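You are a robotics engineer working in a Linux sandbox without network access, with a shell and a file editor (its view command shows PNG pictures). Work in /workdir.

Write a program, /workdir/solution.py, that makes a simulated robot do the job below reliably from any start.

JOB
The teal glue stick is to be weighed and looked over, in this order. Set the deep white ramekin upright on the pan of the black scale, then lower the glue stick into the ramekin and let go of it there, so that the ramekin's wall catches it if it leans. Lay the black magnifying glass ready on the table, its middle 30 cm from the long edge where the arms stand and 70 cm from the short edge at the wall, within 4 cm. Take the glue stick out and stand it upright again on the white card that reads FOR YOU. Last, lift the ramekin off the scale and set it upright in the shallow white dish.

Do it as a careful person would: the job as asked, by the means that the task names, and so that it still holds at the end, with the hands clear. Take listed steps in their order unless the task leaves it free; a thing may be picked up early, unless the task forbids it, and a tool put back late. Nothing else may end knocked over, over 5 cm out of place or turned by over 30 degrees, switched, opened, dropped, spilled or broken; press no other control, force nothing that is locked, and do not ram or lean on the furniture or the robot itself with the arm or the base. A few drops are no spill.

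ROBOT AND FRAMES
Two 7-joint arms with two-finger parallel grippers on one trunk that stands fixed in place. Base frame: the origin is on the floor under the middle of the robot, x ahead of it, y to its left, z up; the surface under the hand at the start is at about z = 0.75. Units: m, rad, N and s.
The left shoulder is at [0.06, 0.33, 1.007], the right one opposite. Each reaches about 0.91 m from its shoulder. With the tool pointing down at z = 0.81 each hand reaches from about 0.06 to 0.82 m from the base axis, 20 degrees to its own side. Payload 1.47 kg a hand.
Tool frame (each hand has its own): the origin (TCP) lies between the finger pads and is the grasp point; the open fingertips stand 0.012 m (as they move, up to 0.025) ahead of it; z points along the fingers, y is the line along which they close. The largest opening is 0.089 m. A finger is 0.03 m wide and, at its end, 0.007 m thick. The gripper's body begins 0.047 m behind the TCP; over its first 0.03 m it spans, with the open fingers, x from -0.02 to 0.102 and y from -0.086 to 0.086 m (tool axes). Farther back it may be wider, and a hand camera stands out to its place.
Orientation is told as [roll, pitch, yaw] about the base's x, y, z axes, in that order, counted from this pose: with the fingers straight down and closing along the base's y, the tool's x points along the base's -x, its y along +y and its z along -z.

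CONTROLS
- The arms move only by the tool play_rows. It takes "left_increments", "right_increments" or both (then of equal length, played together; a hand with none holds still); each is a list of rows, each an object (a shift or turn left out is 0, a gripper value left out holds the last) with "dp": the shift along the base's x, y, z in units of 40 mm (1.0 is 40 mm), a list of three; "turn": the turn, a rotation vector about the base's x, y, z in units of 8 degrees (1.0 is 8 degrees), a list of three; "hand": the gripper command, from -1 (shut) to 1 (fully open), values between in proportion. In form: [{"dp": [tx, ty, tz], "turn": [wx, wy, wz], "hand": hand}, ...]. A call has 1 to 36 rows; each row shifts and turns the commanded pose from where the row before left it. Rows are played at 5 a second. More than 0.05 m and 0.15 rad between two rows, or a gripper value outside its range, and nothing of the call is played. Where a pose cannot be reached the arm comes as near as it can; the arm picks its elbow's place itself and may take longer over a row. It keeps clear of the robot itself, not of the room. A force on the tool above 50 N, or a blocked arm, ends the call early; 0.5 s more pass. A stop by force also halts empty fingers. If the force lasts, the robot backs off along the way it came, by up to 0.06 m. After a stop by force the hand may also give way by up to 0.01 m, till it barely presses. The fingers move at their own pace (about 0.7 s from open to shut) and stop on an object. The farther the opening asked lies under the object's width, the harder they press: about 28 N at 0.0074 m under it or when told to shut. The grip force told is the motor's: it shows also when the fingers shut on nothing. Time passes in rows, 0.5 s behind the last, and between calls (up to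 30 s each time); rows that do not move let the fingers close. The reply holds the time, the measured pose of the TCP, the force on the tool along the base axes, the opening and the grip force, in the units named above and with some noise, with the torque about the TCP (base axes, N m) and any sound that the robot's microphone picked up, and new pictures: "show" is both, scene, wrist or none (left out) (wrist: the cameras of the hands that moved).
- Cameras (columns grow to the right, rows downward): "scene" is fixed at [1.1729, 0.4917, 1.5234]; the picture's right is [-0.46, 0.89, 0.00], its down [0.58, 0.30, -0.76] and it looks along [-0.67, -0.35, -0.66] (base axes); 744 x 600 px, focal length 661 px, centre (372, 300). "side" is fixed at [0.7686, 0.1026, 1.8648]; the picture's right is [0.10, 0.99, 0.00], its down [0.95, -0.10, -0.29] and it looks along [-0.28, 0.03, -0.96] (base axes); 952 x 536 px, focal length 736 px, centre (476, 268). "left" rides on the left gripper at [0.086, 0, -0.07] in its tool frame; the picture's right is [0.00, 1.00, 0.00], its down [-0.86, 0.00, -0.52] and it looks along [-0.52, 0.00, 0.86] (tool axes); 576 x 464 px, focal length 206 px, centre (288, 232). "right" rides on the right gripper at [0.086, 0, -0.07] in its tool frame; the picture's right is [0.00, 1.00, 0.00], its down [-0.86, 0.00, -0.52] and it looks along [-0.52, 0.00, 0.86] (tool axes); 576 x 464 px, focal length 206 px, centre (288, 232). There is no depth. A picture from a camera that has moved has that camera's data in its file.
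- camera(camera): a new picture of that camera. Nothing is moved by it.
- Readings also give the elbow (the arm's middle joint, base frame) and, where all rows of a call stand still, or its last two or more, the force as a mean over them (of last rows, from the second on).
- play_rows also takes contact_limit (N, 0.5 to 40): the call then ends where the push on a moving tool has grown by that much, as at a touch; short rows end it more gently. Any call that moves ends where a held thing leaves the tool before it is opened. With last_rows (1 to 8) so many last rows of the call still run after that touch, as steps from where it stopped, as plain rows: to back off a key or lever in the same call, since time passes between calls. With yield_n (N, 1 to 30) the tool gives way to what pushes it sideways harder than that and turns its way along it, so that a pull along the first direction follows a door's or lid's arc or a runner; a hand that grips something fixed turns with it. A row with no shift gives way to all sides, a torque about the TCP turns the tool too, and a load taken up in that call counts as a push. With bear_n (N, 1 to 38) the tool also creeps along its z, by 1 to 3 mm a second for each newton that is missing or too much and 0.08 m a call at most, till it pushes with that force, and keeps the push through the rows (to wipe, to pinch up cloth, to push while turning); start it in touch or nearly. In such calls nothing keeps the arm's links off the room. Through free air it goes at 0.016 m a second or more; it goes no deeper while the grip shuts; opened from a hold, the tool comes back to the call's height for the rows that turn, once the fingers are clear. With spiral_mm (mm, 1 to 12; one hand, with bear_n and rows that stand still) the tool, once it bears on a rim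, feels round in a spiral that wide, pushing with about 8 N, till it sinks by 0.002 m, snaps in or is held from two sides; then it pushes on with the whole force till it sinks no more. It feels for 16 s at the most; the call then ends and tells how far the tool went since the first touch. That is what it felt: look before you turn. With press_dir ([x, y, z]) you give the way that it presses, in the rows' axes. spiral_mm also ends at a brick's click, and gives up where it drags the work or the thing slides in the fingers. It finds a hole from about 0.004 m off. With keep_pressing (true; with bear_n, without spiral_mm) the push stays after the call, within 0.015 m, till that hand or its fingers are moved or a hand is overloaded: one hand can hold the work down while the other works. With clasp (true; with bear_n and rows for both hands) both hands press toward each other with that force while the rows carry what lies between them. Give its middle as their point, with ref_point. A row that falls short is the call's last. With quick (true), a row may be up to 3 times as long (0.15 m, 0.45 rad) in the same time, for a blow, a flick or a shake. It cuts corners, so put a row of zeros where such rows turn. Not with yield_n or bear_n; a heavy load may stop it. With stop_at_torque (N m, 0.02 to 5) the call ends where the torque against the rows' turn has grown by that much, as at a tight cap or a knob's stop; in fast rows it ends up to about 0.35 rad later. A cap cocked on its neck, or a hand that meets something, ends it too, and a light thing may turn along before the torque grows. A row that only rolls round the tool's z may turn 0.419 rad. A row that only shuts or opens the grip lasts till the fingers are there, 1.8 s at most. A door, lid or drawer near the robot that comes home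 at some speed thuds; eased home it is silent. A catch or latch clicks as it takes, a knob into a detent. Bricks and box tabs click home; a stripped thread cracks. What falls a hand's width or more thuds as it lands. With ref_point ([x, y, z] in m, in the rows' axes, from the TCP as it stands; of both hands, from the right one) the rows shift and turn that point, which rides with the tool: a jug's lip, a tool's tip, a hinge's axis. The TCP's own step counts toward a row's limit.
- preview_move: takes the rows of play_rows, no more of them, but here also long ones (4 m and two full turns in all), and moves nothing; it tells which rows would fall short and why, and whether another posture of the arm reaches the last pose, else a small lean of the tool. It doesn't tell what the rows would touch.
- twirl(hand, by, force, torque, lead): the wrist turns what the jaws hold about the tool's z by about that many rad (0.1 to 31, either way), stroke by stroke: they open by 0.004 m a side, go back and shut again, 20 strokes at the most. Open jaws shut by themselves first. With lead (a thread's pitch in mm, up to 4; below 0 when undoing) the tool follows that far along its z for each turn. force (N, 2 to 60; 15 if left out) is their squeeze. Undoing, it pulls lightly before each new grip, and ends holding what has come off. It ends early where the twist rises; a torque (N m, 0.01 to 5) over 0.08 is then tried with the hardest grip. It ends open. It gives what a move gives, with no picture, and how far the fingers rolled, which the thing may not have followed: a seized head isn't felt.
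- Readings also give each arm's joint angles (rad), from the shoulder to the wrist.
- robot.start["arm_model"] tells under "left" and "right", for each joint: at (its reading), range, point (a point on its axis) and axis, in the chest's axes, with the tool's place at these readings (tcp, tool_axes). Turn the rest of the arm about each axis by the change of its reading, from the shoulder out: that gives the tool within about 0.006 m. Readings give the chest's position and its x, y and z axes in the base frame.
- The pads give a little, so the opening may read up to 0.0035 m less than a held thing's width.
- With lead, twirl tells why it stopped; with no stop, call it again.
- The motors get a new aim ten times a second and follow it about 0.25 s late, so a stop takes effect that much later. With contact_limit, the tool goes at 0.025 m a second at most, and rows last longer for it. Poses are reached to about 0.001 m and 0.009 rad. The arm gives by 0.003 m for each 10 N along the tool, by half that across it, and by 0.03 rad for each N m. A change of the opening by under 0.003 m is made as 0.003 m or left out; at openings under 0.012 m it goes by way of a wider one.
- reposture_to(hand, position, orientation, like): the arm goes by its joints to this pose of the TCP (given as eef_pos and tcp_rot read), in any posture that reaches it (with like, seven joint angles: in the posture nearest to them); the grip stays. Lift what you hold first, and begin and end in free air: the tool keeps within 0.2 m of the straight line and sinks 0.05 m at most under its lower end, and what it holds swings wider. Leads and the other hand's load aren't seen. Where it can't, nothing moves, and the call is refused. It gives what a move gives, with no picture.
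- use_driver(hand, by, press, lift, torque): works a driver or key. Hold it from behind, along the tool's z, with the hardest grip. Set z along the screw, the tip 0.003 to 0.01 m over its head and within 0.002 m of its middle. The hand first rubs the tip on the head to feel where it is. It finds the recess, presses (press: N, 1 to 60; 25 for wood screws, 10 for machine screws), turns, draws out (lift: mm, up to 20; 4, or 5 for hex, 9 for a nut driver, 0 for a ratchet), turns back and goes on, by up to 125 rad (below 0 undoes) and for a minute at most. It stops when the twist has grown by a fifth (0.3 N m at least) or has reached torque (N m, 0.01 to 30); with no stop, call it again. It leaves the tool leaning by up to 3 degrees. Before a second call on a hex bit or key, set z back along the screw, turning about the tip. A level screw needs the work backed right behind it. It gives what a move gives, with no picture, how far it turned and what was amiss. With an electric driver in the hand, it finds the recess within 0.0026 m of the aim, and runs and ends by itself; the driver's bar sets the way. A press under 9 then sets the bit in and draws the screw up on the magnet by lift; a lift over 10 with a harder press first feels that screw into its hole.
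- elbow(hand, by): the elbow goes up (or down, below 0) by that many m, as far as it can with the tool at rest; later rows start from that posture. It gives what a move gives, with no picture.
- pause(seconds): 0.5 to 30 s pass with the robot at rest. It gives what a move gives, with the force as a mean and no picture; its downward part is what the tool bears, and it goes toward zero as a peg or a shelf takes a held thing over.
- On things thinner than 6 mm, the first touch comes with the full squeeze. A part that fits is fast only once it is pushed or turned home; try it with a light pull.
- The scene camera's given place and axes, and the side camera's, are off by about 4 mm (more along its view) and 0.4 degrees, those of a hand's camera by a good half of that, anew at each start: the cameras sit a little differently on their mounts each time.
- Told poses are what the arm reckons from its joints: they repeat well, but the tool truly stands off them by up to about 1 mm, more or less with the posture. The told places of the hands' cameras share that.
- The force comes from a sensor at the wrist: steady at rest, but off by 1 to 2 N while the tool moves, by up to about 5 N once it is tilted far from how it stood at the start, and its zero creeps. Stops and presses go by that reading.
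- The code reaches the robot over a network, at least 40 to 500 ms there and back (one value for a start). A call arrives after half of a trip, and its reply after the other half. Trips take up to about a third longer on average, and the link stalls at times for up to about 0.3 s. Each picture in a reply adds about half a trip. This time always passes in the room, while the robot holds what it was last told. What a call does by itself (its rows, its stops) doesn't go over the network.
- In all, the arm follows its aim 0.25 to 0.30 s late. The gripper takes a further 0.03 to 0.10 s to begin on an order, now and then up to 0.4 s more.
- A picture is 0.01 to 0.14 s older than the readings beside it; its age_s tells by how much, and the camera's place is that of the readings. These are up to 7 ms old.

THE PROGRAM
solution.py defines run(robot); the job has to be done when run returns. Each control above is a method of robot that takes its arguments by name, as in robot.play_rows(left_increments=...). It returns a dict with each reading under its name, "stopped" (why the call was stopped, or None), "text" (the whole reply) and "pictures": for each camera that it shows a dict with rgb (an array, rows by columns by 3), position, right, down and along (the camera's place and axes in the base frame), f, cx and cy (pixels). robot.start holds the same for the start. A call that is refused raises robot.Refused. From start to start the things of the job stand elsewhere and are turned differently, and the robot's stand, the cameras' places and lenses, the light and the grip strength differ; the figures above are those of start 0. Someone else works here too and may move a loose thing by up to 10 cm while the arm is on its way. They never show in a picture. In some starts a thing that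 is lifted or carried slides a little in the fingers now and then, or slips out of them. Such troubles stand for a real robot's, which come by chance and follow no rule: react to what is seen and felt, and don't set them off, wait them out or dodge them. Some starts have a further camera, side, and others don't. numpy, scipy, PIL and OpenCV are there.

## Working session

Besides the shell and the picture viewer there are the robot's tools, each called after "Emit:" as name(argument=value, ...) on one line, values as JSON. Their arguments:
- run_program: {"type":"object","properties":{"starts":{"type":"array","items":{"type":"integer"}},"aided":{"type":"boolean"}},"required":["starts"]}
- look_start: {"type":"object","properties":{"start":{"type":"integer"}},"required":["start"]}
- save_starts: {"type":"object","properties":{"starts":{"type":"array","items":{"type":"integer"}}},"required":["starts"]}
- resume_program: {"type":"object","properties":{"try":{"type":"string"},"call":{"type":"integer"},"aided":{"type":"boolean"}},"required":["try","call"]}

Start 0 reads:
time_s: 0.0
left_eef_pos: [0.4779, 0.4, 1.0157]
left_tcp_rot: [0.005, 0.0, -0.001]
left_wrist_force: [0.0, 0.0, 0.0]
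left_ft_torque: [0.0, 0.0, 0.0]
left_gripper_width: 0.0888
left_gripper_force: 0.0
left_joint angles: [-1.424, -0.445, 1.077, 2.077, 0.398, 1.307, 2.637]
left_elbow: [0.091, 0.221, 1.282]
right_eef_pos: [0.4507, -0.1064, 1.0191]
right_tcp_rot: [0.0, 0.0, -0.001]
right_wrist_force: [0.0, 0.0, 0.0]
right_ft_torque: [0.0, 0.0, 0.0]
right_gripper_width: 0.0888
right_gripper_force: 0.1
right_joint angles: [0.525, -0.093, -0.005, 1.995, 0.0, 1.241, -2.62]
right_elbow: [0.082, -0.318, 1.3042]
chest position: [-0.0, -0.0001, 1.0071]
chest axes: [[1.0, 0.0, 0.0], [0.0, 1.0, 0.0], [0.0, 0.0, 1.0]]
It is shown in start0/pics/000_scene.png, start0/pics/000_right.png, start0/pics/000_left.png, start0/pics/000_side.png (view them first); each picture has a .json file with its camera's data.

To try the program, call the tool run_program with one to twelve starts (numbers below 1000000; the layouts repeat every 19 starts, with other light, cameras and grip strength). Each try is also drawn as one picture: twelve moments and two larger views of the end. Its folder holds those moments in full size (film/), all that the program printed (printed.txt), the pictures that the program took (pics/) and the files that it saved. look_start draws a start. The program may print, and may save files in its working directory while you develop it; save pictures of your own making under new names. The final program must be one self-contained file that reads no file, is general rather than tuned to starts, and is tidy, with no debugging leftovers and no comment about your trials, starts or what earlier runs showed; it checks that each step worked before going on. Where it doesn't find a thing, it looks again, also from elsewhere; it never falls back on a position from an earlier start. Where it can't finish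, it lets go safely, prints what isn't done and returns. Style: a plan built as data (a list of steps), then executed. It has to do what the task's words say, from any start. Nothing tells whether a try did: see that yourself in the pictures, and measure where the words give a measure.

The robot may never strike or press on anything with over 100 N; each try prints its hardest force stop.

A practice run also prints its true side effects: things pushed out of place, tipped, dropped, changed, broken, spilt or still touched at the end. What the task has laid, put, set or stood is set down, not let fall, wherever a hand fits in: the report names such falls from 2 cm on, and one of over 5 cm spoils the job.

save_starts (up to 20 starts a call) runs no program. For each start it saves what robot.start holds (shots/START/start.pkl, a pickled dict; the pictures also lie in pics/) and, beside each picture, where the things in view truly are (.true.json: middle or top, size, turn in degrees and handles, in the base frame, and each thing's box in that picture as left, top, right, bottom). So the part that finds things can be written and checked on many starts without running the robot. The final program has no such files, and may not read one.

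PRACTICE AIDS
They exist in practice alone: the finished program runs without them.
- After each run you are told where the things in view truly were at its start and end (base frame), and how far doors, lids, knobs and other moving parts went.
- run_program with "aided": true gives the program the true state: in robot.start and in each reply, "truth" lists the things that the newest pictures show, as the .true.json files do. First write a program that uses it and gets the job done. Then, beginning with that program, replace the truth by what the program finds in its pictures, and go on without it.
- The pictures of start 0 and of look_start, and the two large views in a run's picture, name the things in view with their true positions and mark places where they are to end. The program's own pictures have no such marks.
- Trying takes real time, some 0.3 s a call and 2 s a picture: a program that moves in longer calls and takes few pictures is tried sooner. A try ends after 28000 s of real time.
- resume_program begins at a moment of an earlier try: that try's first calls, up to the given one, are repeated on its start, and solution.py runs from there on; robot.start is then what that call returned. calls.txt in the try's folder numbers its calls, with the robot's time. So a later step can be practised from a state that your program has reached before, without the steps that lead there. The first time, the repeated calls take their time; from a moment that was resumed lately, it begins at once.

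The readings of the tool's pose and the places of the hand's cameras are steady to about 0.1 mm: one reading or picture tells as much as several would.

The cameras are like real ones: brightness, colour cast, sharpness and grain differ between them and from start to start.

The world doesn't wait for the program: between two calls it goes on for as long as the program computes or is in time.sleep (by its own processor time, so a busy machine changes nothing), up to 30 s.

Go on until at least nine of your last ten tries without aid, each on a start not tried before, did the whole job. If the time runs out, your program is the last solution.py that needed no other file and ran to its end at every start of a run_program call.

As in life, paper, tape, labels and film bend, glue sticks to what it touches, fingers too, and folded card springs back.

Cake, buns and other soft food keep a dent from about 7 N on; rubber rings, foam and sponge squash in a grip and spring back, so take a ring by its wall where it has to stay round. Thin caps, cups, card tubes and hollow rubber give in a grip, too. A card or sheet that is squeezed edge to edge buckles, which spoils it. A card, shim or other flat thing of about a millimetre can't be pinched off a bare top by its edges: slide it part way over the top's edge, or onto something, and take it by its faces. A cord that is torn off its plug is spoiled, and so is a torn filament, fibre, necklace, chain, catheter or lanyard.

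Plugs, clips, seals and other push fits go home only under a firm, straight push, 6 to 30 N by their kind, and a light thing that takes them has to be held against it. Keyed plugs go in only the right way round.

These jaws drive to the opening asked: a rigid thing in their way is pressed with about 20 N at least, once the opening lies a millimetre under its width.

```bash
cd /workdir; ls -laR . | head -50; cat start0/pics/*.json; nproc; free -g; python3 -c "import cv2, scipy, numpy, sys; print(sys.version, cv2.__version__, scipy.__version__, numpy.__version__)"; pip list 2>/dev/null
```

```text
.:
total 16
drwxr-xr-x  4 agent agent 4096 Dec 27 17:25 .
drwxr-xr-x 22 root  root  4096 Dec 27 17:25 ..
drwxr-xr-x  2 agent agent 4096 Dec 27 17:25 pics
drwxr-xr-x  3 agent agent 4096 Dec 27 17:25 start0

./pics:
total 8
drwxr-xr-x 2 agent agent 4096 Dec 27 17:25 .
drwxr-xr-x 4 agent agent 4096 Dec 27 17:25 ..

./start0:
total 12
drwxr-xr-x 3 agent agent 4096 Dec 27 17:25 .
drwxr-xr-x 4 agent agent 4096 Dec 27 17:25 ..
drwxr-xr-x 2 agent agent 4096 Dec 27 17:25 pics

./start0/pics:
total 2388
drwxr-xr-x 2 agent agent   4096 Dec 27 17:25 .
drwxr-xr-x 3 agent agent   4096 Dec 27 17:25 ..
-rw-r--r-- 1 agent agent    193 Jan  1  1970 000_left.json
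-rw-r--r-- 1 agent agent 338493 Jan  1  1970 000_left.png
-rw-r--r-- 1 agent agent    192 Jan  1  1970 000_right.json
-rw-r--r-- 1 agent agent 403276 Jan  1  1970 000_right.png
-rw-r--r-- 1 agent agent    197 Jan  1  1970 000_scene.json
-rw-r--r-- 1 agent agent 793325 Jan  1  1970 000_scene.png
-rw-r--r-- 1 agent agent    196 Jan  1  1970 000_side.json
-rw-r--r-- 1 agent agent 880030 Jan  1  1970 000_side.png
{"position": [0.3927, 0.3999, 1.0862], "right": [0.0028, 1.0, 0.005], "down": [0.8565, -0.005, 0.5162], "along": [0.5162, 0.0028, -0.8565], "f": 205.5, "cx": 288.0, "cy": 232.0, "age_s": 0.106}{"position": [0.3651, -0.106, 1.0905], "right": [0.0019, 1.0, 0.0], "down": [0.8562, -0.0016, 0.5166], "along": [0.5166, -0.001, -0.8562], "f": 205.5, "cx": 288.0, "cy": 232.0, "age_s": 0.126}{"position": [1.1729, 0.4917, 1.5234], "right": [-0.4586, 0.8886, 0.0], "down": [0.5827, 0.3007, -0.755], "along": [-0.6709, -0.3462, -0.6557], "f": 660.6, "cx": 372.0, "cy": 300.0, "age_s": 0.112}{"position": [0.7686, 0.1026, 1.8648], "right": [0.1029, 0.9947, 0.0], "down": [0.9533, -0.0986, -0.2855], "along": [-0.284, 0.0294, -0.9584], "f": 736.3, "cx": 476.0, "cy": 268.0, "age_s": 0.125}2
               total        used        free      shared  buff/cache   available
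Mem:               3           0           3           0           0           3
Swap:              0           0           0
3.13.15 (main, Aug  5 2026, 12:25:43) [GCC 15.3.0] 4.12.0 1.16.1 2.3.5
```

View /workdir/start0/pics/000_scene.png

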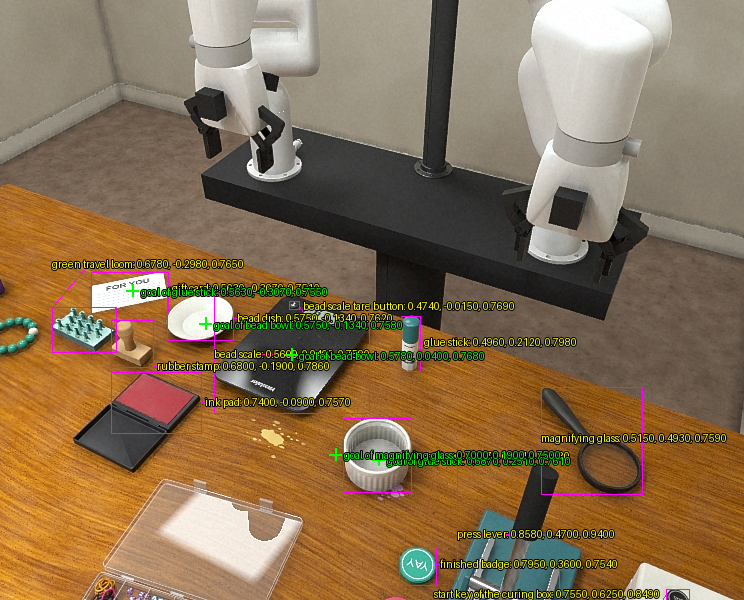

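View /workdir/start0/pics/000_side.png

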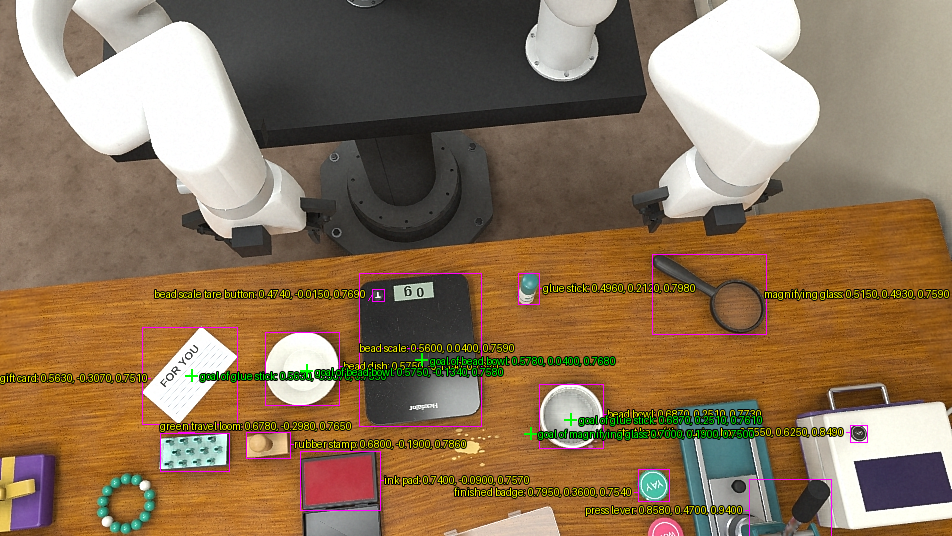

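View /workdir/start0/pics/000_left.png

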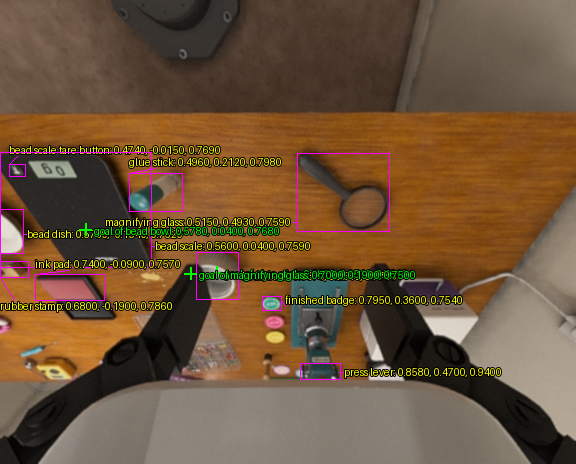

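View /workdir/start0/pics/000_right.png

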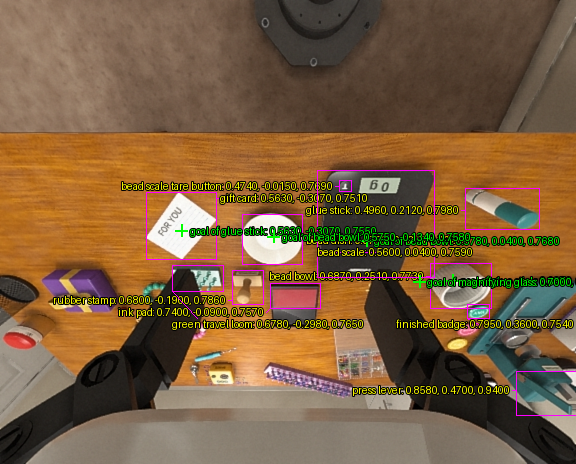

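Emit:
save_starts(starts=[0,1,2,3,4,5,6,7,8,9,10,11,12,13,14,15,16,17,18])

```text
shots/0: start.pkl, pics/000_scene.true.json, pics/000_right.true.json, pics/000_left.true.json, pics/000_side.true.json
shots/1: start.pkl, pics/000_scene.true.json, pics/000_right.true.json, pics/000_left.true.json, pics/000_side.true.json
shots/2: start.pkl, pics/000_scene.true.json, pics/000_right.true.json, pics/000_left.true.json, pics/000_side.true.json
shots/3: start.pkl, pics/000_scene.true.json, pics/000_right.true.json, pics/000_left.true.json, pics/000_side.true.json
shots/4: start.pkl, pics/000_scene.true.json, pics/000_right.true.json, pics/000_left.true.json, pics/000_side.true.json
shots/5: start.pkl, pics/000_scene.true.json, pics/000_right.true.json, pics/000_left.true.json, pics/000_side.true.json
shots/6: start.pkl, pics/000_scene.true.json, pics/000_right.true.json, pics/000_left.true.json, pics/000_side.true.json
shots/7: start.pkl, pics/000_scene.true.json, pics/000_right.true.json, pics/000_left.true.json, pics/000_side.true.json
shots/8: start.pkl, pics/000_scene.true.json, pics/000_right.true.json, pics/000_left.true.json, pics/000_side.true.json
shots/9: start.pkl, pics/000_scene.true.json, pics/000_right.true.json, pics/000_left.true.json, pics/000_side.true.json
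shots/10: start.pkl, pics/000_scene.true.json, pics/000_right.true.json, pics/000_left.true.json, pics/000_side.true.json
shots/11: start.pkl, pics/000_scene.true.json, pics/000_right.true.json, pics/000_left.true.json, pics/000_side.true.json
shots/12: start.pkl, pics/000_scene.true.json, pics/000_right.true.json, pics/000_left.true.json, pics/000_side.true.json
shots/13: start.pkl, pics/000_scene.true.json, pics/000_right.true.json, pics/000_left.true.json, pics/000_side.true.json
shots/14: start.pkl, pics/000_scene.true.json, pics/000_right.true.json, pics/000_left.true.json, pics/000_side.true.json
shots/15: start.pkl, pics/000_scene.true.json, pics/000_right.true.json, pics/000_left.true.json, pics/000_side.true.json
shots/16: start.pkl, pics/000_scene.true.json, pics/000_right.true.json, pics/000_left.true.json, pics/000_side.true.json
shots/17: start.pkl, pics/000_scene.true.json, pics/000_right.true.json, pics/000_left.true.json, pics/000_side.true.json
shots/18: start.pkl, pics/000_scene.true.json, pics/000_right.true.json, pics/000_left.true.json, pics/000_side.true.json
```

```bash
cd /workdir; ls shots/0 shots/0/pics; cat shots/0/pics/000_scene.true.json; echo; cat shots/0/pics/000_right.true.json; echo; python3 -c "
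import pickle
d=pickle.load(open('shots/0/start.pkl','rb'))
for k,v in d.items():
    if k=='pictures':
        for c,p in v.items(): print(c,{a:(b if a!='rgb' else (b.shape,b.dtype)) for a,b in p.items()})
    else: print(k,repr(v))
"
```

```text
shots/0:
pics
start.pkl

shots/0/pics:
000_left.json
000_left.png
000_left.true.json
000_right.json
000_right.png
000_right.true.json
000_scene.json
000_scene.png
000_scene.true.json
000_side.json
000_side.png
000_side.true.json
{"time_s": 0.0, "things": [{"name": "bead bowl", "centre": [0.687, 0.251, 0.773], "size": [0.09, 0.088, 0.046], "yaw": -135.0, "tilt": 0, "foot_top_z": [0.75, 0.796], "box": [343, 418, 411, 492]}, {"name": "bead scale pan", "top": [0.578, 0.04, 0.768], "size": [0.146, 0.14], "yaw": -90.0}, {"name": "glue stick", "centre": [0.496, 0.212, 0.798], "size": [0.025, 0.024, 0.097], "yaw": 109.0, "tilt": 0, "foot_top_z": [0.75, 0.847], "box": [401, 316, 420, 371]}, {"name": "magnifying glass", "centre": [0.515, 0.493, 0.759], "size": [0.19, 0.083, 0.018], "yaw": 52.0, "tilt": 0, "foot_top_z": [0.75, 0.768], "handles": [[0.486, 0.455, 0.759]], "box": [541, 387, 642, 494]}, {"name": "craft table", "top": [0.92, 0.04, 0.75], "size": [1.6, 0.5], "yaw": 90.0}, {"name": "gift card", "centre": [0.563, -0.307, 0.751], "size": [0.127, 0.076, 0.002], "yaw": 136.0, "tilt": 0, "foot_top_z": [0.75, 0.752], "box": [91, 272, 168, 313]}, {"name": "dish", "top": [0.575, -0.134, 0.758], "size": [0.055, 0.055], "yaw": -97.0}, {"name": "bead scale tare button", "centre": [0.474, -0.015, 0.769], "handles": [[0.474, -0.015, 0.771]], "moves": "slides", "axis": [0.0, 0.0, -1.0], "now": -0.0, "shut_open": [0.0, 0.002], "box": [289, 301, 299, 309]}, {"name": "bead dish", "centre": [0.575, -0.134, 0.762], "size": [0.11, 0.11, 0.024], "yaw":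 -97.0, "tilt": 0, "foot_top_z": [0.75, 0.774], "box": [167, 295, 233, 340]}, {"name": "bead scale", "centre": [0.56, 0.04, 0.759], "size": [0.17, 0.22, 0.018], "yaw": -90.0, "tilt": 0, "foot_top_z": [0.75, 0.768], "box": [214, 295, 369, 413]}, {"name": "rubber stamp", "centre": [0.68, -0.19, 0.786], "size": [0.06, 0.03, 0.073], "yaw": -90.0, "tilt": 0, "foot_top_z": [0.75, 0.823], "box": [111, 320, 153, 367]}, {"name": "ink pad", "centre": [0.74, -0.09, 0.757], "size": [0.11, 0.072, 0.014], "yaw": 90.0, "tilt": 0, "foot_top_z": [0.75, 0.764], "box": [111, 372, 201, 433]}, {"name": "press lever", "centre": [0.858, 0.47, 0.94], "handles": [[0.822, 0.47, 1.016]], "moves": "turns", "axis": [0.0, -1.0, 0.0], "pivot": [0.898, 0.47, 0.854], "now": -0.0, "shut_open": [0.0, 62.0], "box": [457, 463, 559, 600]}, {"name": "start key of the curing box", "centre": [0.755, 0.625, 0.849], "handles": [[0.755, 0.625, 0.851]], "moves": "slides", "axis": [0.0, 0.0, -1.0], "now": -0.0, "shut_open": [0.0, 0.002], "box": [666, 589, 689, 600]}, {"name": "green travel loom", "centre": [0.678, -0.298, 0.765], "size": [0.046, 0.096, 0.03], "yaw": 178.0, "tilt": 0, "foot_top_z": [0.75, 0.78], "box": [52, 307, 116, 352]}, {"name": "finished badge", "centre": [0.795, 0.36, 0.754], "size": [0.044, 0.044, 0.008], "yaw": -80.0, "tilt": 0, "foot_top_z": [0.75, 0.758], "box": [399, 547, 436, 585]}]}
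{"time_s": 0.0, "things": [{"name": "bead bowl", "centre": [0.687, 0.251, 0.773], "size": [0.09, 0.088, 0.046], "yaw": -135.0, "tilt": 0, "foot_top_z": [0.75, 0.796], "box": [430, 263, 491, 308]}, {"name": "bead scale pan", "top": [0.578, 0.04, 0.768], "size": [0.146, 0.14], "yaw": -90.0}, {"name": "glue stick", "centre": [0.496, 0.212, 0.798], "size": [0.025, 0.024, 0.097], "yaw": 109.0, "tilt": 0, "foot_top_z": [0.75, 0.847], "box": [465, 188, 539, 229]}, {"name": "magnifying glass", "centre": [0.515, 0.493, 0.759], "size": [0.19, 0.083, 0.018], "yaw": 52.0, "tilt": 0, "foot_top_z": [0.75, 0.768], "handles": [[0.486, 0.455, 0.759]]}, {"name": "craft table", "top": [0.92, 0.04, 0.75], "size": [1.6, 0.5], "yaw": 90.0}, {"name": "gift card", "centre": [0.563, -0.307, 0.751], "size": [0.127, 0.076, 0.002], "yaw": 136.0, "tilt": 0, "foot_top_z": [0.75, 0.752], "box": [146, 192, 216, 259]}, {"name": "dish", "top": [0.575, -0.134, 0.758], "size": [0.055, 0.055], "yaw": -97.0}, {"name": "bead scale tare button", "centre": [0.474, -0.015, 0.769], "handles": [[0.474, -0.015, 0.771]], "moves": "slides", "axis": [0.0, 0.0, -1.0], "now": -0.0, "shut_open": [0.0, 0.002], "box": [339, 180, 351, 191]}, {"name": "bead dish", "centre": [0.575, -0.134, 0.762], "size": [0.11, 0.11, 0.024], "yaw": -97.0, "tilt": 0, "foot_top_z": [0.75, 0.774], "box": [242, 214, 302, 264]}, {"name": "bead scale", "centre": [0.56, 0.04, 0.759], "size": [0.17, 0.22, 0.018], "yaw": -90.0, "tilt": 0, "foot_top_z": [0.75, 0.768], "box": [317, 170, 434, 277]}, {"name": "rubber stamp", "centre": [0.68, -0.19, 0.786], "size": [0.06, 0.03, 0.073], "yaw": -90.0, "tilt": 0, "foot_top_z": [0.75, 0.823], "box": [232, 270, 263, 304]}, {"name": "ink pad", "centre": [0.74, -0.09, 0.757], "size": [0.11, 0.072, 0.014], "yaw":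 90.0, "tilt": 0, "foot_top_z": [0.75, 0.764], "box": [270, 283, 320, 308]}, {"name": "press lever", "centre": [0.858, 0.47, 0.94], "handles": [[0.822, 0.47, 1.016]], "moves": "turns", "axis": [0.0, -1.0, 0.0], "pivot": [0.898, 0.47, 0.854], "now": -0.0, "shut_open": [0.0, 62.0], "box": [516, 371, 576, 415]}, {"name": "start key of the curing box", "centre": [0.755, 0.625, 0.849], "handles": [[0.755, 0.625, 0.851]], "moves": "slides", "axis": [0.0, 0.0, -1.0], "now": -0.0, "shut_open": [0.0, 0.002]}, {"name": "green travel loom", "centre": [0.678, -0.298, 0.765], "size": [0.046, 0.096, 0.03], "yaw": 178.0, "tilt": 0, "foot_top_z": [0.75, 0.78], "box": [172, 265, 223, 291]}, {"name": "finished badge", "centre": [0.795, 0.36, 0.754], "size": [0.044, 0.044, 0.008], "yaw": -80.0, "tilt": 0, "foot_top_z": [0.75, 0.758], "box": [467, 304, 489, 318]}]}
stopped None
text 'time_s: 0.0\nleft_eef_pos: [0.4779, 0.4, 1.0157]\nleft_tcp_rot: [0.005, 0.0, -0.001]\nleft_wrist_force: [0.0, 0.0, 0.0]\nleft_ft_torque: [0.0, 0.0, 0.0]\nleft_gripper_width: 0.0888\nleft_gripper_force: 0.0\nleft_joint angles: [-1.424, -0.445, 1.077, 2.077, 0.398, 1.307, 2.637]\nleft_elbow: [0.091, 0.221, 1.282]\nright_eef_pos: [0.4507, -0.1064, 1.0191]\nright_tcp_rot: [0.0, 0.0, -0.001]\nright_wrist_force: [0.0, 0.0, 0.0]\nright_ft_torque: [0.0, 0.0, 0.0]\nright_gripper_width: 0.0888\nright_gripper_force: 0.1\nright_joint angles: [0.525, -0.093, -0.005, 1.995, 0.0, 1.241, -2.62]\nright_elbow: [0.082, -0.318, 1.3042]\nchest position: [-0.0, -0.0001, 1.0071]\nchest axes: [[1.0, 0.0, 0.0], [0.0, 1.0, 0.0], [0.0, 0.0, 1.0]]'
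time_s 0.0
left_eef_pos [0.4779, 0.4, 1.0157]
left_tcp_rot [0.005, 0.0, -0.001]
left_wrist_force [0.0, 0.0, 0.0]
left_ft_torque [0.0, 0.0, 0.0]
left_gripper_width 0.0888
left_gripper_force 0.0
left_joint angles [-1.424, -0.445, 1.077, 2.077, 0.398, 1.307, 2.637]
left_elbow [0.091, 0.221, 1.282]
right_eef_pos [0.4507, -0.1064, 1.0191]
right_tcp_rot [0.0, 0.0, -0.001]
right_wrist_force [0.0, 0.0, 0.0]
right_ft_torque [0.0, 0.0, 0.0]
right_gripper_width 0.0888
right_gripper_force 0.1
right_joint angles [0.525, -0.093, -0.005, 1.995, 0.0, 1.241, -2.62]
right_elbow [0.082, -0.318, 1.3042]
chest position [-0.0, -0.0001, 1.0071]
chest axes [[1.0, 0.0, 0.0], [0.0, 1.0, 0.0], [0.0, 0.0, 1.0]]
scene {'position': array([1.1729, 0.4917, 1.5234]), 'right': array([-0.4586,  0.8886,  0.    ]), 'down': array([ 0.5827,  0.3007, -0.755 ]), 'along': array([-0.6709, -0.3462, -0.6557]), 'f': 660.6, 'cx': 372.0, 'cy': 300.0, 'age_s': 0.112, 'rgb': ((600, 744, 3), dtype('uint8'))}
right {'position': array([ 0.3651, -0.106 ,  1.0905]), 'right': array([0.0019, 1.    , 0.    ]), 'down': array([ 0.8562, -0.0016,  0.5166]), 'along': array([ 0.5166, -0.001 , -0.8562]), 'f': 205.5, 'cx': 288.0, 'cy': 232.0, 'age_s': 0.126, 'rgb': ((464, 576, 3), dtype('uint8'))}
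left {'position': array([0.3927, 0.3999, 1.0862]), 'right': array([0.0028, 1.    , 0.005 ]), 'down': array([ 0.8565, -0.005 ,  0.5162]), 'along': array([ 0.5162,  0.0028, -0.8565]), 'f': 205.5, 'cx': 288.0, 'cy': 232.0, 'age_s': 0.106, 'rgb': ((464, 576, 3), dtype('uint8'))}
side {'position': array([0.7686, 0.1026, 1.8648]), 'right': array([0.1029, 0.9947, 0.    ]), 'down': array([ 0.9533, -0.0986, -0.2855]), 'along': array([-0.284 ,  0.0294, -0.9584]), 'f': 736.3, 'cx': 476.0, 'cy': 268.0, 'age_s': 0.125, 'rgb': ((536, 952, 3), dtype('uint8'))}
arm_model {'left': {'at': [-1.42489, -0.44558, 1.076, 2.07729, 0.39846, 1.3069, 2.63789], 'range': [[-3.05433, 3.05433], [-2.02458, 2.05949], [-3.05433, 3.05433], [-0.05236, 3.15905], [-3.05433, 3.05433], [-1.65806, 3.10669], [-3.05433, 3.05433]], 'point': [[0.06, 0.33, 0.0], [0.06, 0.33, 0.0], [0.0416, 0.2051, 0.2644], [0.0906, 0.2206, 0.2751], [0.4113, 0.3623, 0.2553], [0.4113, 0.3623, 0.2553], [0.4779, 0.3994, 0.1585]], 'axis': [[0.0, 0.0, -1.0], [-0.9894, 0.1454, 0.0], [0.0627, 0.4264, -0.9023], [-0.3543, 0.8547, 0.3793], [-0.8463, -0.4657, 0.2588], [-0.4809, 0.8767, 0.0049], [0.0005, -0.0053, 1.0]], 'slides': [False, False, False, False, False, False, False], 'tcp': [0.4778, 0.4002, 0.0087], 'tool_axes': [[-1.0, 0.002, 0.0005], [0.002, 1.0, 0.0053], [-0.0005, 0.0053, -1.0]]}, 'right': {'at': [0.52569, -0.09338, -0.00576, 1.99421, -0.00035, 1.24041, -2.62026], 'range': [[-3.05433, 3.05433], [-2.02458, 2.05949], [-3.05433, 3.05433], [-0.05236, 3.15905], [-3.05433, 3.05433], [-1.65806, 3.10669], [-3.05433, 3.05433]], 'point': [[0.06, -0.33, 0.0], [0.06, -0.33, 0.0], [0.0364, -0.3437, 0.2917], [0.0817, -0.3177, 0.2966], [0.3847, -0.1442, 0.2589], [0.3847, -0.1442, 0.2589], [0.4507, -0.1064, 0.1619]], 'axis': [[0.0, 0.0, 1.0], [-0.5018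, 0.865, 0.0], [-0.0806, -0.0468, 0.9956], [-0.4969, 0.8678, 0.0005], [0.8209, 0.4702, -0.3242], [-0.497, 0.8678, 0.0003], [0.0, 0.0003, -1.0]], 'slides': [False, False, False, False, False, False, False], 'tcp': [0.4507, -0.1064, 0.0121], 'tool_axes': [[-1.0, 0.0012, 0.0], [0.0012, 1.0, 0.0004], [0.0, 0.0003, -1.0]]}}
```

```bash
cd /workdir; mkdir -p dev; cat > dev/list.py <<'E'
import json,glob,pickle,sys
for s in range(19):
    T={}
    for f in glob.glob(f'shots/{s}/pics/*.true.json'):
        for t in json.load(open(f))['things']:
            T[t['name']]=t
    d=pickle.load(open(f'shots/{s}/start.pkl','rb'))
    print('=====',s,list(d['pictures']),d['left_eef_pos'],d['right_eef_pos'],d['chest position'])
    for n in sorted(T):
        t=T[n]
        print('  ',n,t.get('centre',t.get('top')),t.get('size'),t.get('yaw'),t.get('handles',''))
E
python3 dev/list.py | head -150; python3 - <<'E'
from PIL import Image
for cam,cols in (('scene',3),('side',2)):
  for k in range(0,19,6):
    ims=[Image.open(f'/workdir/shots/{s}/pics/000_{cam}.png') for s in range(k,min(k+6,19))]
    print(cam,[i.size for i in ims])
    w=max(i.size[0] for i in ims);h=max(i.size[1] for i in ims)
    M=Image.new('RGB',(w*cols,h*((len(ims)+cols-1)//cols)))
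    for i,im in enumerate(ims): M.paste(im,((i%cols)*w,(i//cols)*h))
    M.save(f'/workdir/dev/m_{cam}_{k}.png')
E
```

```text
===== 0 ['scene', 'right', 'left', 'side'] [0.4779, 0.4, 1.0157] [0.4507, -0.1064, 1.0191] [-0.0, -0.0001, 1.0071]
   bead bowl [0.687, 0.251, 0.773] [0.09, 0.088, 0.046] -135.0 
   bead dish [0.575, -0.134, 0.762] [0.11, 0.11, 0.024] -97.0 
   bead scale [0.56, 0.04, 0.759] [0.17, 0.22, 0.018] -90.0 
   bead scale pan [0.578, 0.04, 0.768] [0.146, 0.14] -90.0 
   bead scale tare button [0.474, -0.015, 0.769] None None [[0.474, -0.015, 0.771]]
   craft table [0.92, 0.04, 0.75] [1.6, 0.5] 90.0 
   dish [0.575, -0.134, 0.758] [0.055, 0.055] -97.0 
   finished badge [0.795, 0.36, 0.754] [0.044, 0.044, 0.008] -80.0 
   gift card [0.563, -0.307, 0.751] [0.127, 0.076, 0.002] 136.0 
   glue stick [0.496, 0.212, 0.798] [0.025, 0.024, 0.097] 109.0 
   green travel loom [0.678, -0.298, 0.765] [0.046, 0.096, 0.03] 178.0 
   ink pad [0.74, -0.09, 0.757] [0.11, 0.072, 0.014] 90.0 
   magnifying glass [0.515, 0.493, 0.759] [0.19, 0.083, 0.018] 52.0 [[0.486, 0.455, 0.759]]
   press lever [0.858, 0.47, 0.94] None None [[0.822, 0.47, 1.016]]
   rubber stamp [0.68, -0.19, 0.786] [0.06, 0.03, 0.073] -90.0 
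   start key of the curing box [0.755, 0.625, 0.849] None None [[0.755, 0.625, 0.851]]
===== 1 ['scene', 'right', 'left', 'side'] [0.3975, 0.2366, 1.1008] [0.4615, -0.0357, 1.0135] [0.0, 0.0001, 1.007]
   bead bowl [0.612, 0.203, 0.773] [0.09, 0.088, 0.046] -119.0 
   bead dish [0.58, -0.161, 0.762] [0.11, 0.11, 0.024] -68.0 
   bead scale [0.56, 0.04, 0.759] [0.17, 0.22, 0.018] -90.0 
   bead scale pan [0.578, 0.04, 0.768] [0.146, 0.14] -90.0 
   bead scale tare button [0.474, -0.015, 0.769] None None [[0.474, -0.015, 0.771]]
   craft table [0.92, 0.04, 0.75] [1.6, 0.5] 90.0 
   dish [0.58, -0.161, 0.758] [0.055, 0.055] -68.0 
   gift card [0.567, -0.348, 0.751] [0.127, 0.076, 0.002] 165.0 
   glue stick [0.691, 0.317, 0.798] [0.025, 0.024, 0.097] -73.0 
   green travel loom [0.678, -0.298, 0.765] [0.046, 0.096, 0.03] 178.0 
   ink pad [0.74, -0.09, 0.757] [0.11, 0.072, 0.014] 90.0 
   ink pad lid [0.814, -0.09, 0.754] None None [[0.849, -0.09, 0.761]]
   magnifying glass [0.584, 0.468, 0.759] [0.19, 0.083, 0.018] -117.0 [[0.606, 0.51, 0.759]]
   rubber stamp [0.68, -0.19, 0.786] [0.06, 0.03, 0.073] -90.0 
===== 2 ['scene', 'right', 'left', 'side'] [0.4015, 0.2315, 1.089] [0.369, -0.1303, 1.0925] [-0.0001, 0.0, 1.0071]
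   bead bowl [0.774, 0.208, 0.773] [0.09, 0.088, 0.046] 36.0 
   bead dish [0.524, -0.254, 0.762] [0.11, 0.11, 0.024] 46.0 
   bead scale [0.56, -0.01, 0.759] [0.17, 0.22, 0.018] -90.0 
   bead scale pan [0.578, -0.01, 0.768] [0.146, 0.14] -90.0 
   bead scale tare button [0.474, -0.065, 0.769] None None [[0.474, -0.065, 0.771]]
   craft table [0.92, -0.01, 0.75] [1.6, 0.5] 90.0 
   dish [0.524, -0.254, 0.758] [0.055, 0.055] 46.0 
   gift card [0.455, -0.401, 0.751] [0.127, 0.076, 0.002] 158.0 
   glue stick [0.444, 0.231, 0.798] [0.025, 0.024, 0.097] 36.0 
   magnifying glass [0.592, 0.405, 0.759] [0.19, 0.083, 0.018] -93.0 [[0.594, 0.453, 0.759]]
===== 3 ['scene', 'right', 'left', 'side'] [0.3927, 0.2445, 1.09] [0.4527, -0.0981, 1.0536] [0.0, -0.0001, 1.0071]
   bead bowl [0.66, 0.225, 0.773] [0.09, 0.088, 0.046] 29.0 
   bead dish [0.553, -0.153, 0.762] [0.11, 0.11, 0.024] 160.0 
   bead scale [0.56, 0.04, 0.759] [0.17, 0.22, 0.018] -90.0 
   bead scale pan [0.578, 0.04, 0.768] [0.146, 0.14] -90.0 
   bead scale tare button [0.474, -0.015, 0.769] None None [[0.474, -0.015, 0.771]]
   craft table [0.92, 0.04, 0.75] [1.6, 0.5] 90.0 
   dish [0.553, -0.153, 0.758] [0.055, 0.055] 160.0 
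   gift card [0.56, -0.298, 0.751] [0.127, 0.076, 0.002] -108.0 
   glue stick [0.45, 0.2, 0.798] [0.025, 0.024, 0.097] -95.0 
   green travel loom [0.678, -0.298, 0.765] [0.046, 0.096, 0.03] 178.0 
   ink pad [0.74, -0.09, 0.757] [0.11, 0.072, 0.014] 90.0 
   magnifying glass [0.487, 0.416, 0.759] [0.19, 0.083, 0.018] 108.0 [[0.502, 0.371, 0.759]]
   rubber stamp [0.68, -0.19, 0.786] [0.06, 0.03, 0.073] -90.0 
===== 4 ['scene', 'right', 'left', 'side'] [0.3289, 0.6265, 1.0843] [0.3783, -0.1011, 1.1321] [0.0001, -0.0001, 1.007]
   bead bowl [0.705, 0.23, 0.773] [0.09, 0.088, 0.046] 19.0 
   bead dish [0.593, -0.227, 0.762] [0.11, 0.11, 0.024] 178.0 
   bead scale [0.56, -0.06, 0.759] [0.17, 0.22, 0.018] -90.0 
   bead scale pan [0.578, -0.06, 0.768] [0.146, 0.14] -90.0 
   bead scale tare button [0.474, -0.115, 0.769] None None [[0.474, -0.115, 0.771]]
   craft table [0.92, -0.06, 0.75] [1.6, 0.5] 90.0 
   dish [0.593, -0.227, 0.758] [0.055, 0.055] 178.0 
   gel curing box plug [0.7, 0.79, 0.9] [0.036, 0.04, 0.043] 0.0 
   gift card [0.5, -0.367, 0.751] [0.127, 0.076, 0.002] 163.0 
   glue stick [0.69, 0.092, 0.798] [0.025, 0.024, 0.097] 12.0 
   magnifying glass [0.46, 0.189, 0.759] [0.19, 0.083, 0.018] 110.0 [[0.476, 0.144, 0.759]]
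===== 5 ['scene', 'right', 'left', 'side'] [0.4043, 0.2256, 1.04] [0.4533, -0.0933, 1.043] [0.0001, 0.0001, 1.0069]
   bead bowl [0.444, 0.254, 0.773] [0.09, 0.088, 0.046] 90.0 
   bead dish [0.568, -0.288, 0.762] [0.11, 0.11, 0.024] -176.0 
   bead scale [0.56, -0.06, 0.759] [0.17, 0.22, 0.018] -90.0 
   bead scale pan [0.578, -0.06, 0.768] [0.146, 0.14] -90.0 
   bead scale tare button [0.474, -0.115, 0.769] None None [[0.474, -0.115, 0.771]]
   craft table [0.92, -0.06, 0.75] [1.6, 0.5] 90.0 
   dish [0.568, -0.288, 0.758] [0.055, 0.055] -176.0 
   gift card [0.47, -0.27, 0.751] [0.127, 0.076, 0.002] 90.0 
   glue stick [0.683, 0.164, 0.798] [0.025, 0.024, 0.097] 127.0 
   ink pad [0.74, -0.19, 0.757] [0.11, 0.072, 0.014] 90.0 
   magnifying glass [0.443, 0.463, 0.759] [0.19, 0.083, 0.018] -91.0 [[0.443, 0.511, 0.759]]
   rubber stamp [0.68, -0.29, 0.786] [0.06, 0.03, 0.073] -90.0 
===== 6 ['scene', 'right', 'left', 'side'] [0.3382, 0.6181, 1.0474] [0.4448, -0.21, 1.0925] [-0.0, 0.0001, 1.0069]
   bead bowl [0.729, 0.148, 0.773] [0.09, 0.088, 0.046] 42.0 
   bead dish [0.573, -0.252, 0.762] [0.11, 0.11, 0.024] 2.0 
   bead scale [0.56, -0.06, 0.759] [0.17, 0.22, 0.018] -90.0 
   bead scale pan [0.578, -0.06, 0.768] [0.146, 0.14] -90.0 
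   bead scale tare button [0.474, -0.115, 0.769] None None [[0.474, -0.115, 0.771]]
   craft table [0.92, -0.06, 0.75] [1.6, 0.5] 90.0 
   dish [0.573, -0.252, 0.758] [0.055, 0.055] 2.0 
   gel curing box plug [0.7, 0.79, 0.9] [0.036, 0.04, 0.043] 0.0 
   gift card [0.492, -0.392, 0.751] [0.127, 0.076, 0.002] 95.0 
   glue stick [0.622, 0.114, 0.798] [0.025, 0.024, 0.097] 67.0 
   green travel loom [0.678, -0.398, 0.765] [0.046, 0.096, 0.03] 178.0 
   ink pad [0.74, -0.19, 0.757] [0.11, 0.072, 0.014] 90.0 
   magnifying glass [0.493, 0.296, 0.759] [0.19, 0.083, 0.018] -57.0 [[0.467, 0.336, 0.759]]
   rubber stamp [0.68, -0.29, 0.786] [0.06, 0.03, 0.073] -90.0 
===== 7 ['scene', 'right', 'left', 'side'] [0.4057, 0.2232, 1.0674] [0.381, -0.0889, 1.1077] [-0.0002, -0.0001, 1.007]
   bead bowl [0.445, 0.251, 0.773] [0.09, 0.088, 0.046] 12.0 
   bead dish [0.59, -0.19, 0.762] [0.11, 0.11, 0.024] 90.0 
   bead scale [0.56, -0.01, 0.759] [0.17, 0.22, 0.018] -90.0 
   bead scale pan [0.578, -0.01, 0.768] [0.146, 0.14] -90.0 
   bead scale tare button [0.474, -0.065, 0.769] None None [[0.474, -0.065, 0.771]]
   craft table [0.92, -0.01, 0.75] [1.6, 0.5] 90.0 
   dish [0.59, -0.19, 0.758] [0.055, 0.055] 90.0 
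   gift card [0.454, -0.343, 0.751] [0.127, 0.076, 0.002] -23.0 
   glue stick [0.702, -0.036, 0.798] [0.025, 0.024, 0.097] 90.0 
   magnifying glass [0.546, 0.479, 0.759] [0.19, 0.083, 0.018] -32.0 [[0.505, 0.504, 0.759]]
===== 8 ['scene', 'right', 'left', 'side'] [0.4676, 0.3893, 1.0722] [0.3898, -0.0373, 1.0901] [0.0002, -0.0, 1.0067]
   bead bowl [0.521, 0.533, 0.773] [0.09, 0.088, 0.046] 147.0 
   bead dish [0.456, -0.132, 0.762] [0.11, 0.11, 0.024] 7.0 
   bead scale [0.51, 0.04, 0.759] [0.17, 0.22, 0.018] -90.0 
   bead scale pan [0.528, 0.04, 0.768] [0.146, 0.14] -90.0 
   bead scale tare button [0.424, -0.015, 0.769] None None [[0.424, -0.015, 0.771]]
   craft table [0.87, 0.04, 0.75] [1.6, 0.5] 90.0 
   dish [0.456, -0.132, 0.758] [0.055, 0.055] 7.0 
   finished badge [0.745, 0.36, 0.754] [0.044, 0.044, 0.008] -80.0 
   gift card [0.429, -0.296, 0.751] [0.127, 0.076, 0.002] 98.0 
   glue stick [0.599, 0.178, 0.798] [0.025, 0.024, 0.097] -109.0 
   magnifying glass [0.546, 0.27, 0.759] [0.19, 0.083, 0.018] 6.0 [[0.498, 0.265, 0.759]]
   press lever [0.807, 0.47, 0.94] None None [[0.772, 0.47, 1.016]]
   press ram [0.82, 0.47, 0.838] None None 
   rubber stamp [0.63, -0.19, 0.786] [0.06, 0.03, 0.073] -90.0 
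   start key of the curing box [0.705, 0.625, 0.849] None None [[0.705, 0.625, 0.851]]
===== 9 ['scene', 'right', 'left', 'side'] [0.4687, 0.2989, 1.0318] [0.4573, -0.0708, 1.0305] [0.0001, 0.0002, 1.007]
   bead bowl [0.45, 0.259, 0.773] [0.09, 0.088, 0.046] 82.0 
   bead dish [0.566, -0.384, 0.762] [0.11, 0.11, 0.024] 99.0 
   bead scale [0.56, -0.01, 0.759] [0.17, 0.22, 0.018] -90.0 
   bead scale pan [0.578, -0.01, 0.768] [0.146, 0.14] -90.0 
   bead scale tare button [0.474, -0.065, 0.769] None None [[0.474, -0.065, 0.771]]
   craft table [0.92, -0.01, 0.75] [1.6, 0.5] 90.0 
   dish [0.566, -0.384, 0.758] [0.055, 0.055] 99.0 
   finished badge [0.795, 0.31, 0.754] [0.044, 0.044, 0.008] -80.0 
   gift card [0.553, -0.207, 0.751] [0.127, 0.076, 0.002] -162.0 
   glue stick [0.767, 0.215, 0.798] [0.025, 0.024, 0.097] 45.0 
   green travel loom [0.678, -0.348, 0.765] [0.046, 0.096, 0.03] 178.0 
   ink pad [0.74, -0.14, 0.757] [0.11, 0.072, 0.014] 90.0 
   magnifying glass [0.487, 0.46, 0.759] [0.19, 0.083, 0.018] 27.0 [[0.444, 0.439, 0.759]]
   press lever [0.857, 0.42, 0.94] None None [[0.822, 0.42, 1.016]]
   rubber stamp [0.68, -0.24, 0.786] [0.06, 0.03, 0.073] -90.0 
   start key of the curing box [0.755, 0.575, 0.849] None None [[0.755, 0.575, 0.851]]
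===== 10 ['scene', 'right', 'left', 'side'] [0.423, 0.1879, 1.0701] [0.3775, -0.1024, 1.085] [0.0001, -0.0001, 1.0071]
   bead bowl [0.618, 0.209, 0.773] [0.09, 0.088, 0.046] -102.0 
   bead dish [0.57, -0.219, 0.762] [0.11, 0.11, 0.024] 95.0 
   bead scale [0.56, -0.06, 0.759] [0.17, 0.22, 0.018] -90.0 
   bead scale pan [0.578, -0.06, 0.768] [0.146, 0.14] -90.0 
   bead scale tare button [0.474, -0.115, 0.769] None None [[0.474, -0.115, 0.771]]
   craft table [0.92, -0.06, 0.75] [1.6, 0.5] 90.0 
   dish [0.57, -0.219, 0.758] [0.055, 0.055] 95.0 
   gift card [0.524, -0.38, 0.751] [0.127, 0.076, 0.002] 150.0 
scene [(744, 600), (744, 600), (744, 600), (744, 600), (744, 600), (744, 600)]
scene [(744, 600), (744, 600), (744, 600), (744, 600), (744, 600), (744, 600)]
scene [(744, 600), (744, 600), (744, 600), (744, 600), (744, 600), (744, 600)]
scene [(744, 600)]
side [(952, 536), (952, 536), (952, 536), (952, 536), (952, 536), (952, 536)]
side [(952, 536), (952, 536), (952, 536), (952, 536), (952, 536), (952, 536)]
side [(952, 536), (952, 536), (952, 536), (952, 536), (952, 536), (952, 536)]
side [(952, 536)]Exception ignored on flushing sys.stdout:
BrokenPipeError: [Errno 32] Broken pipe
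```

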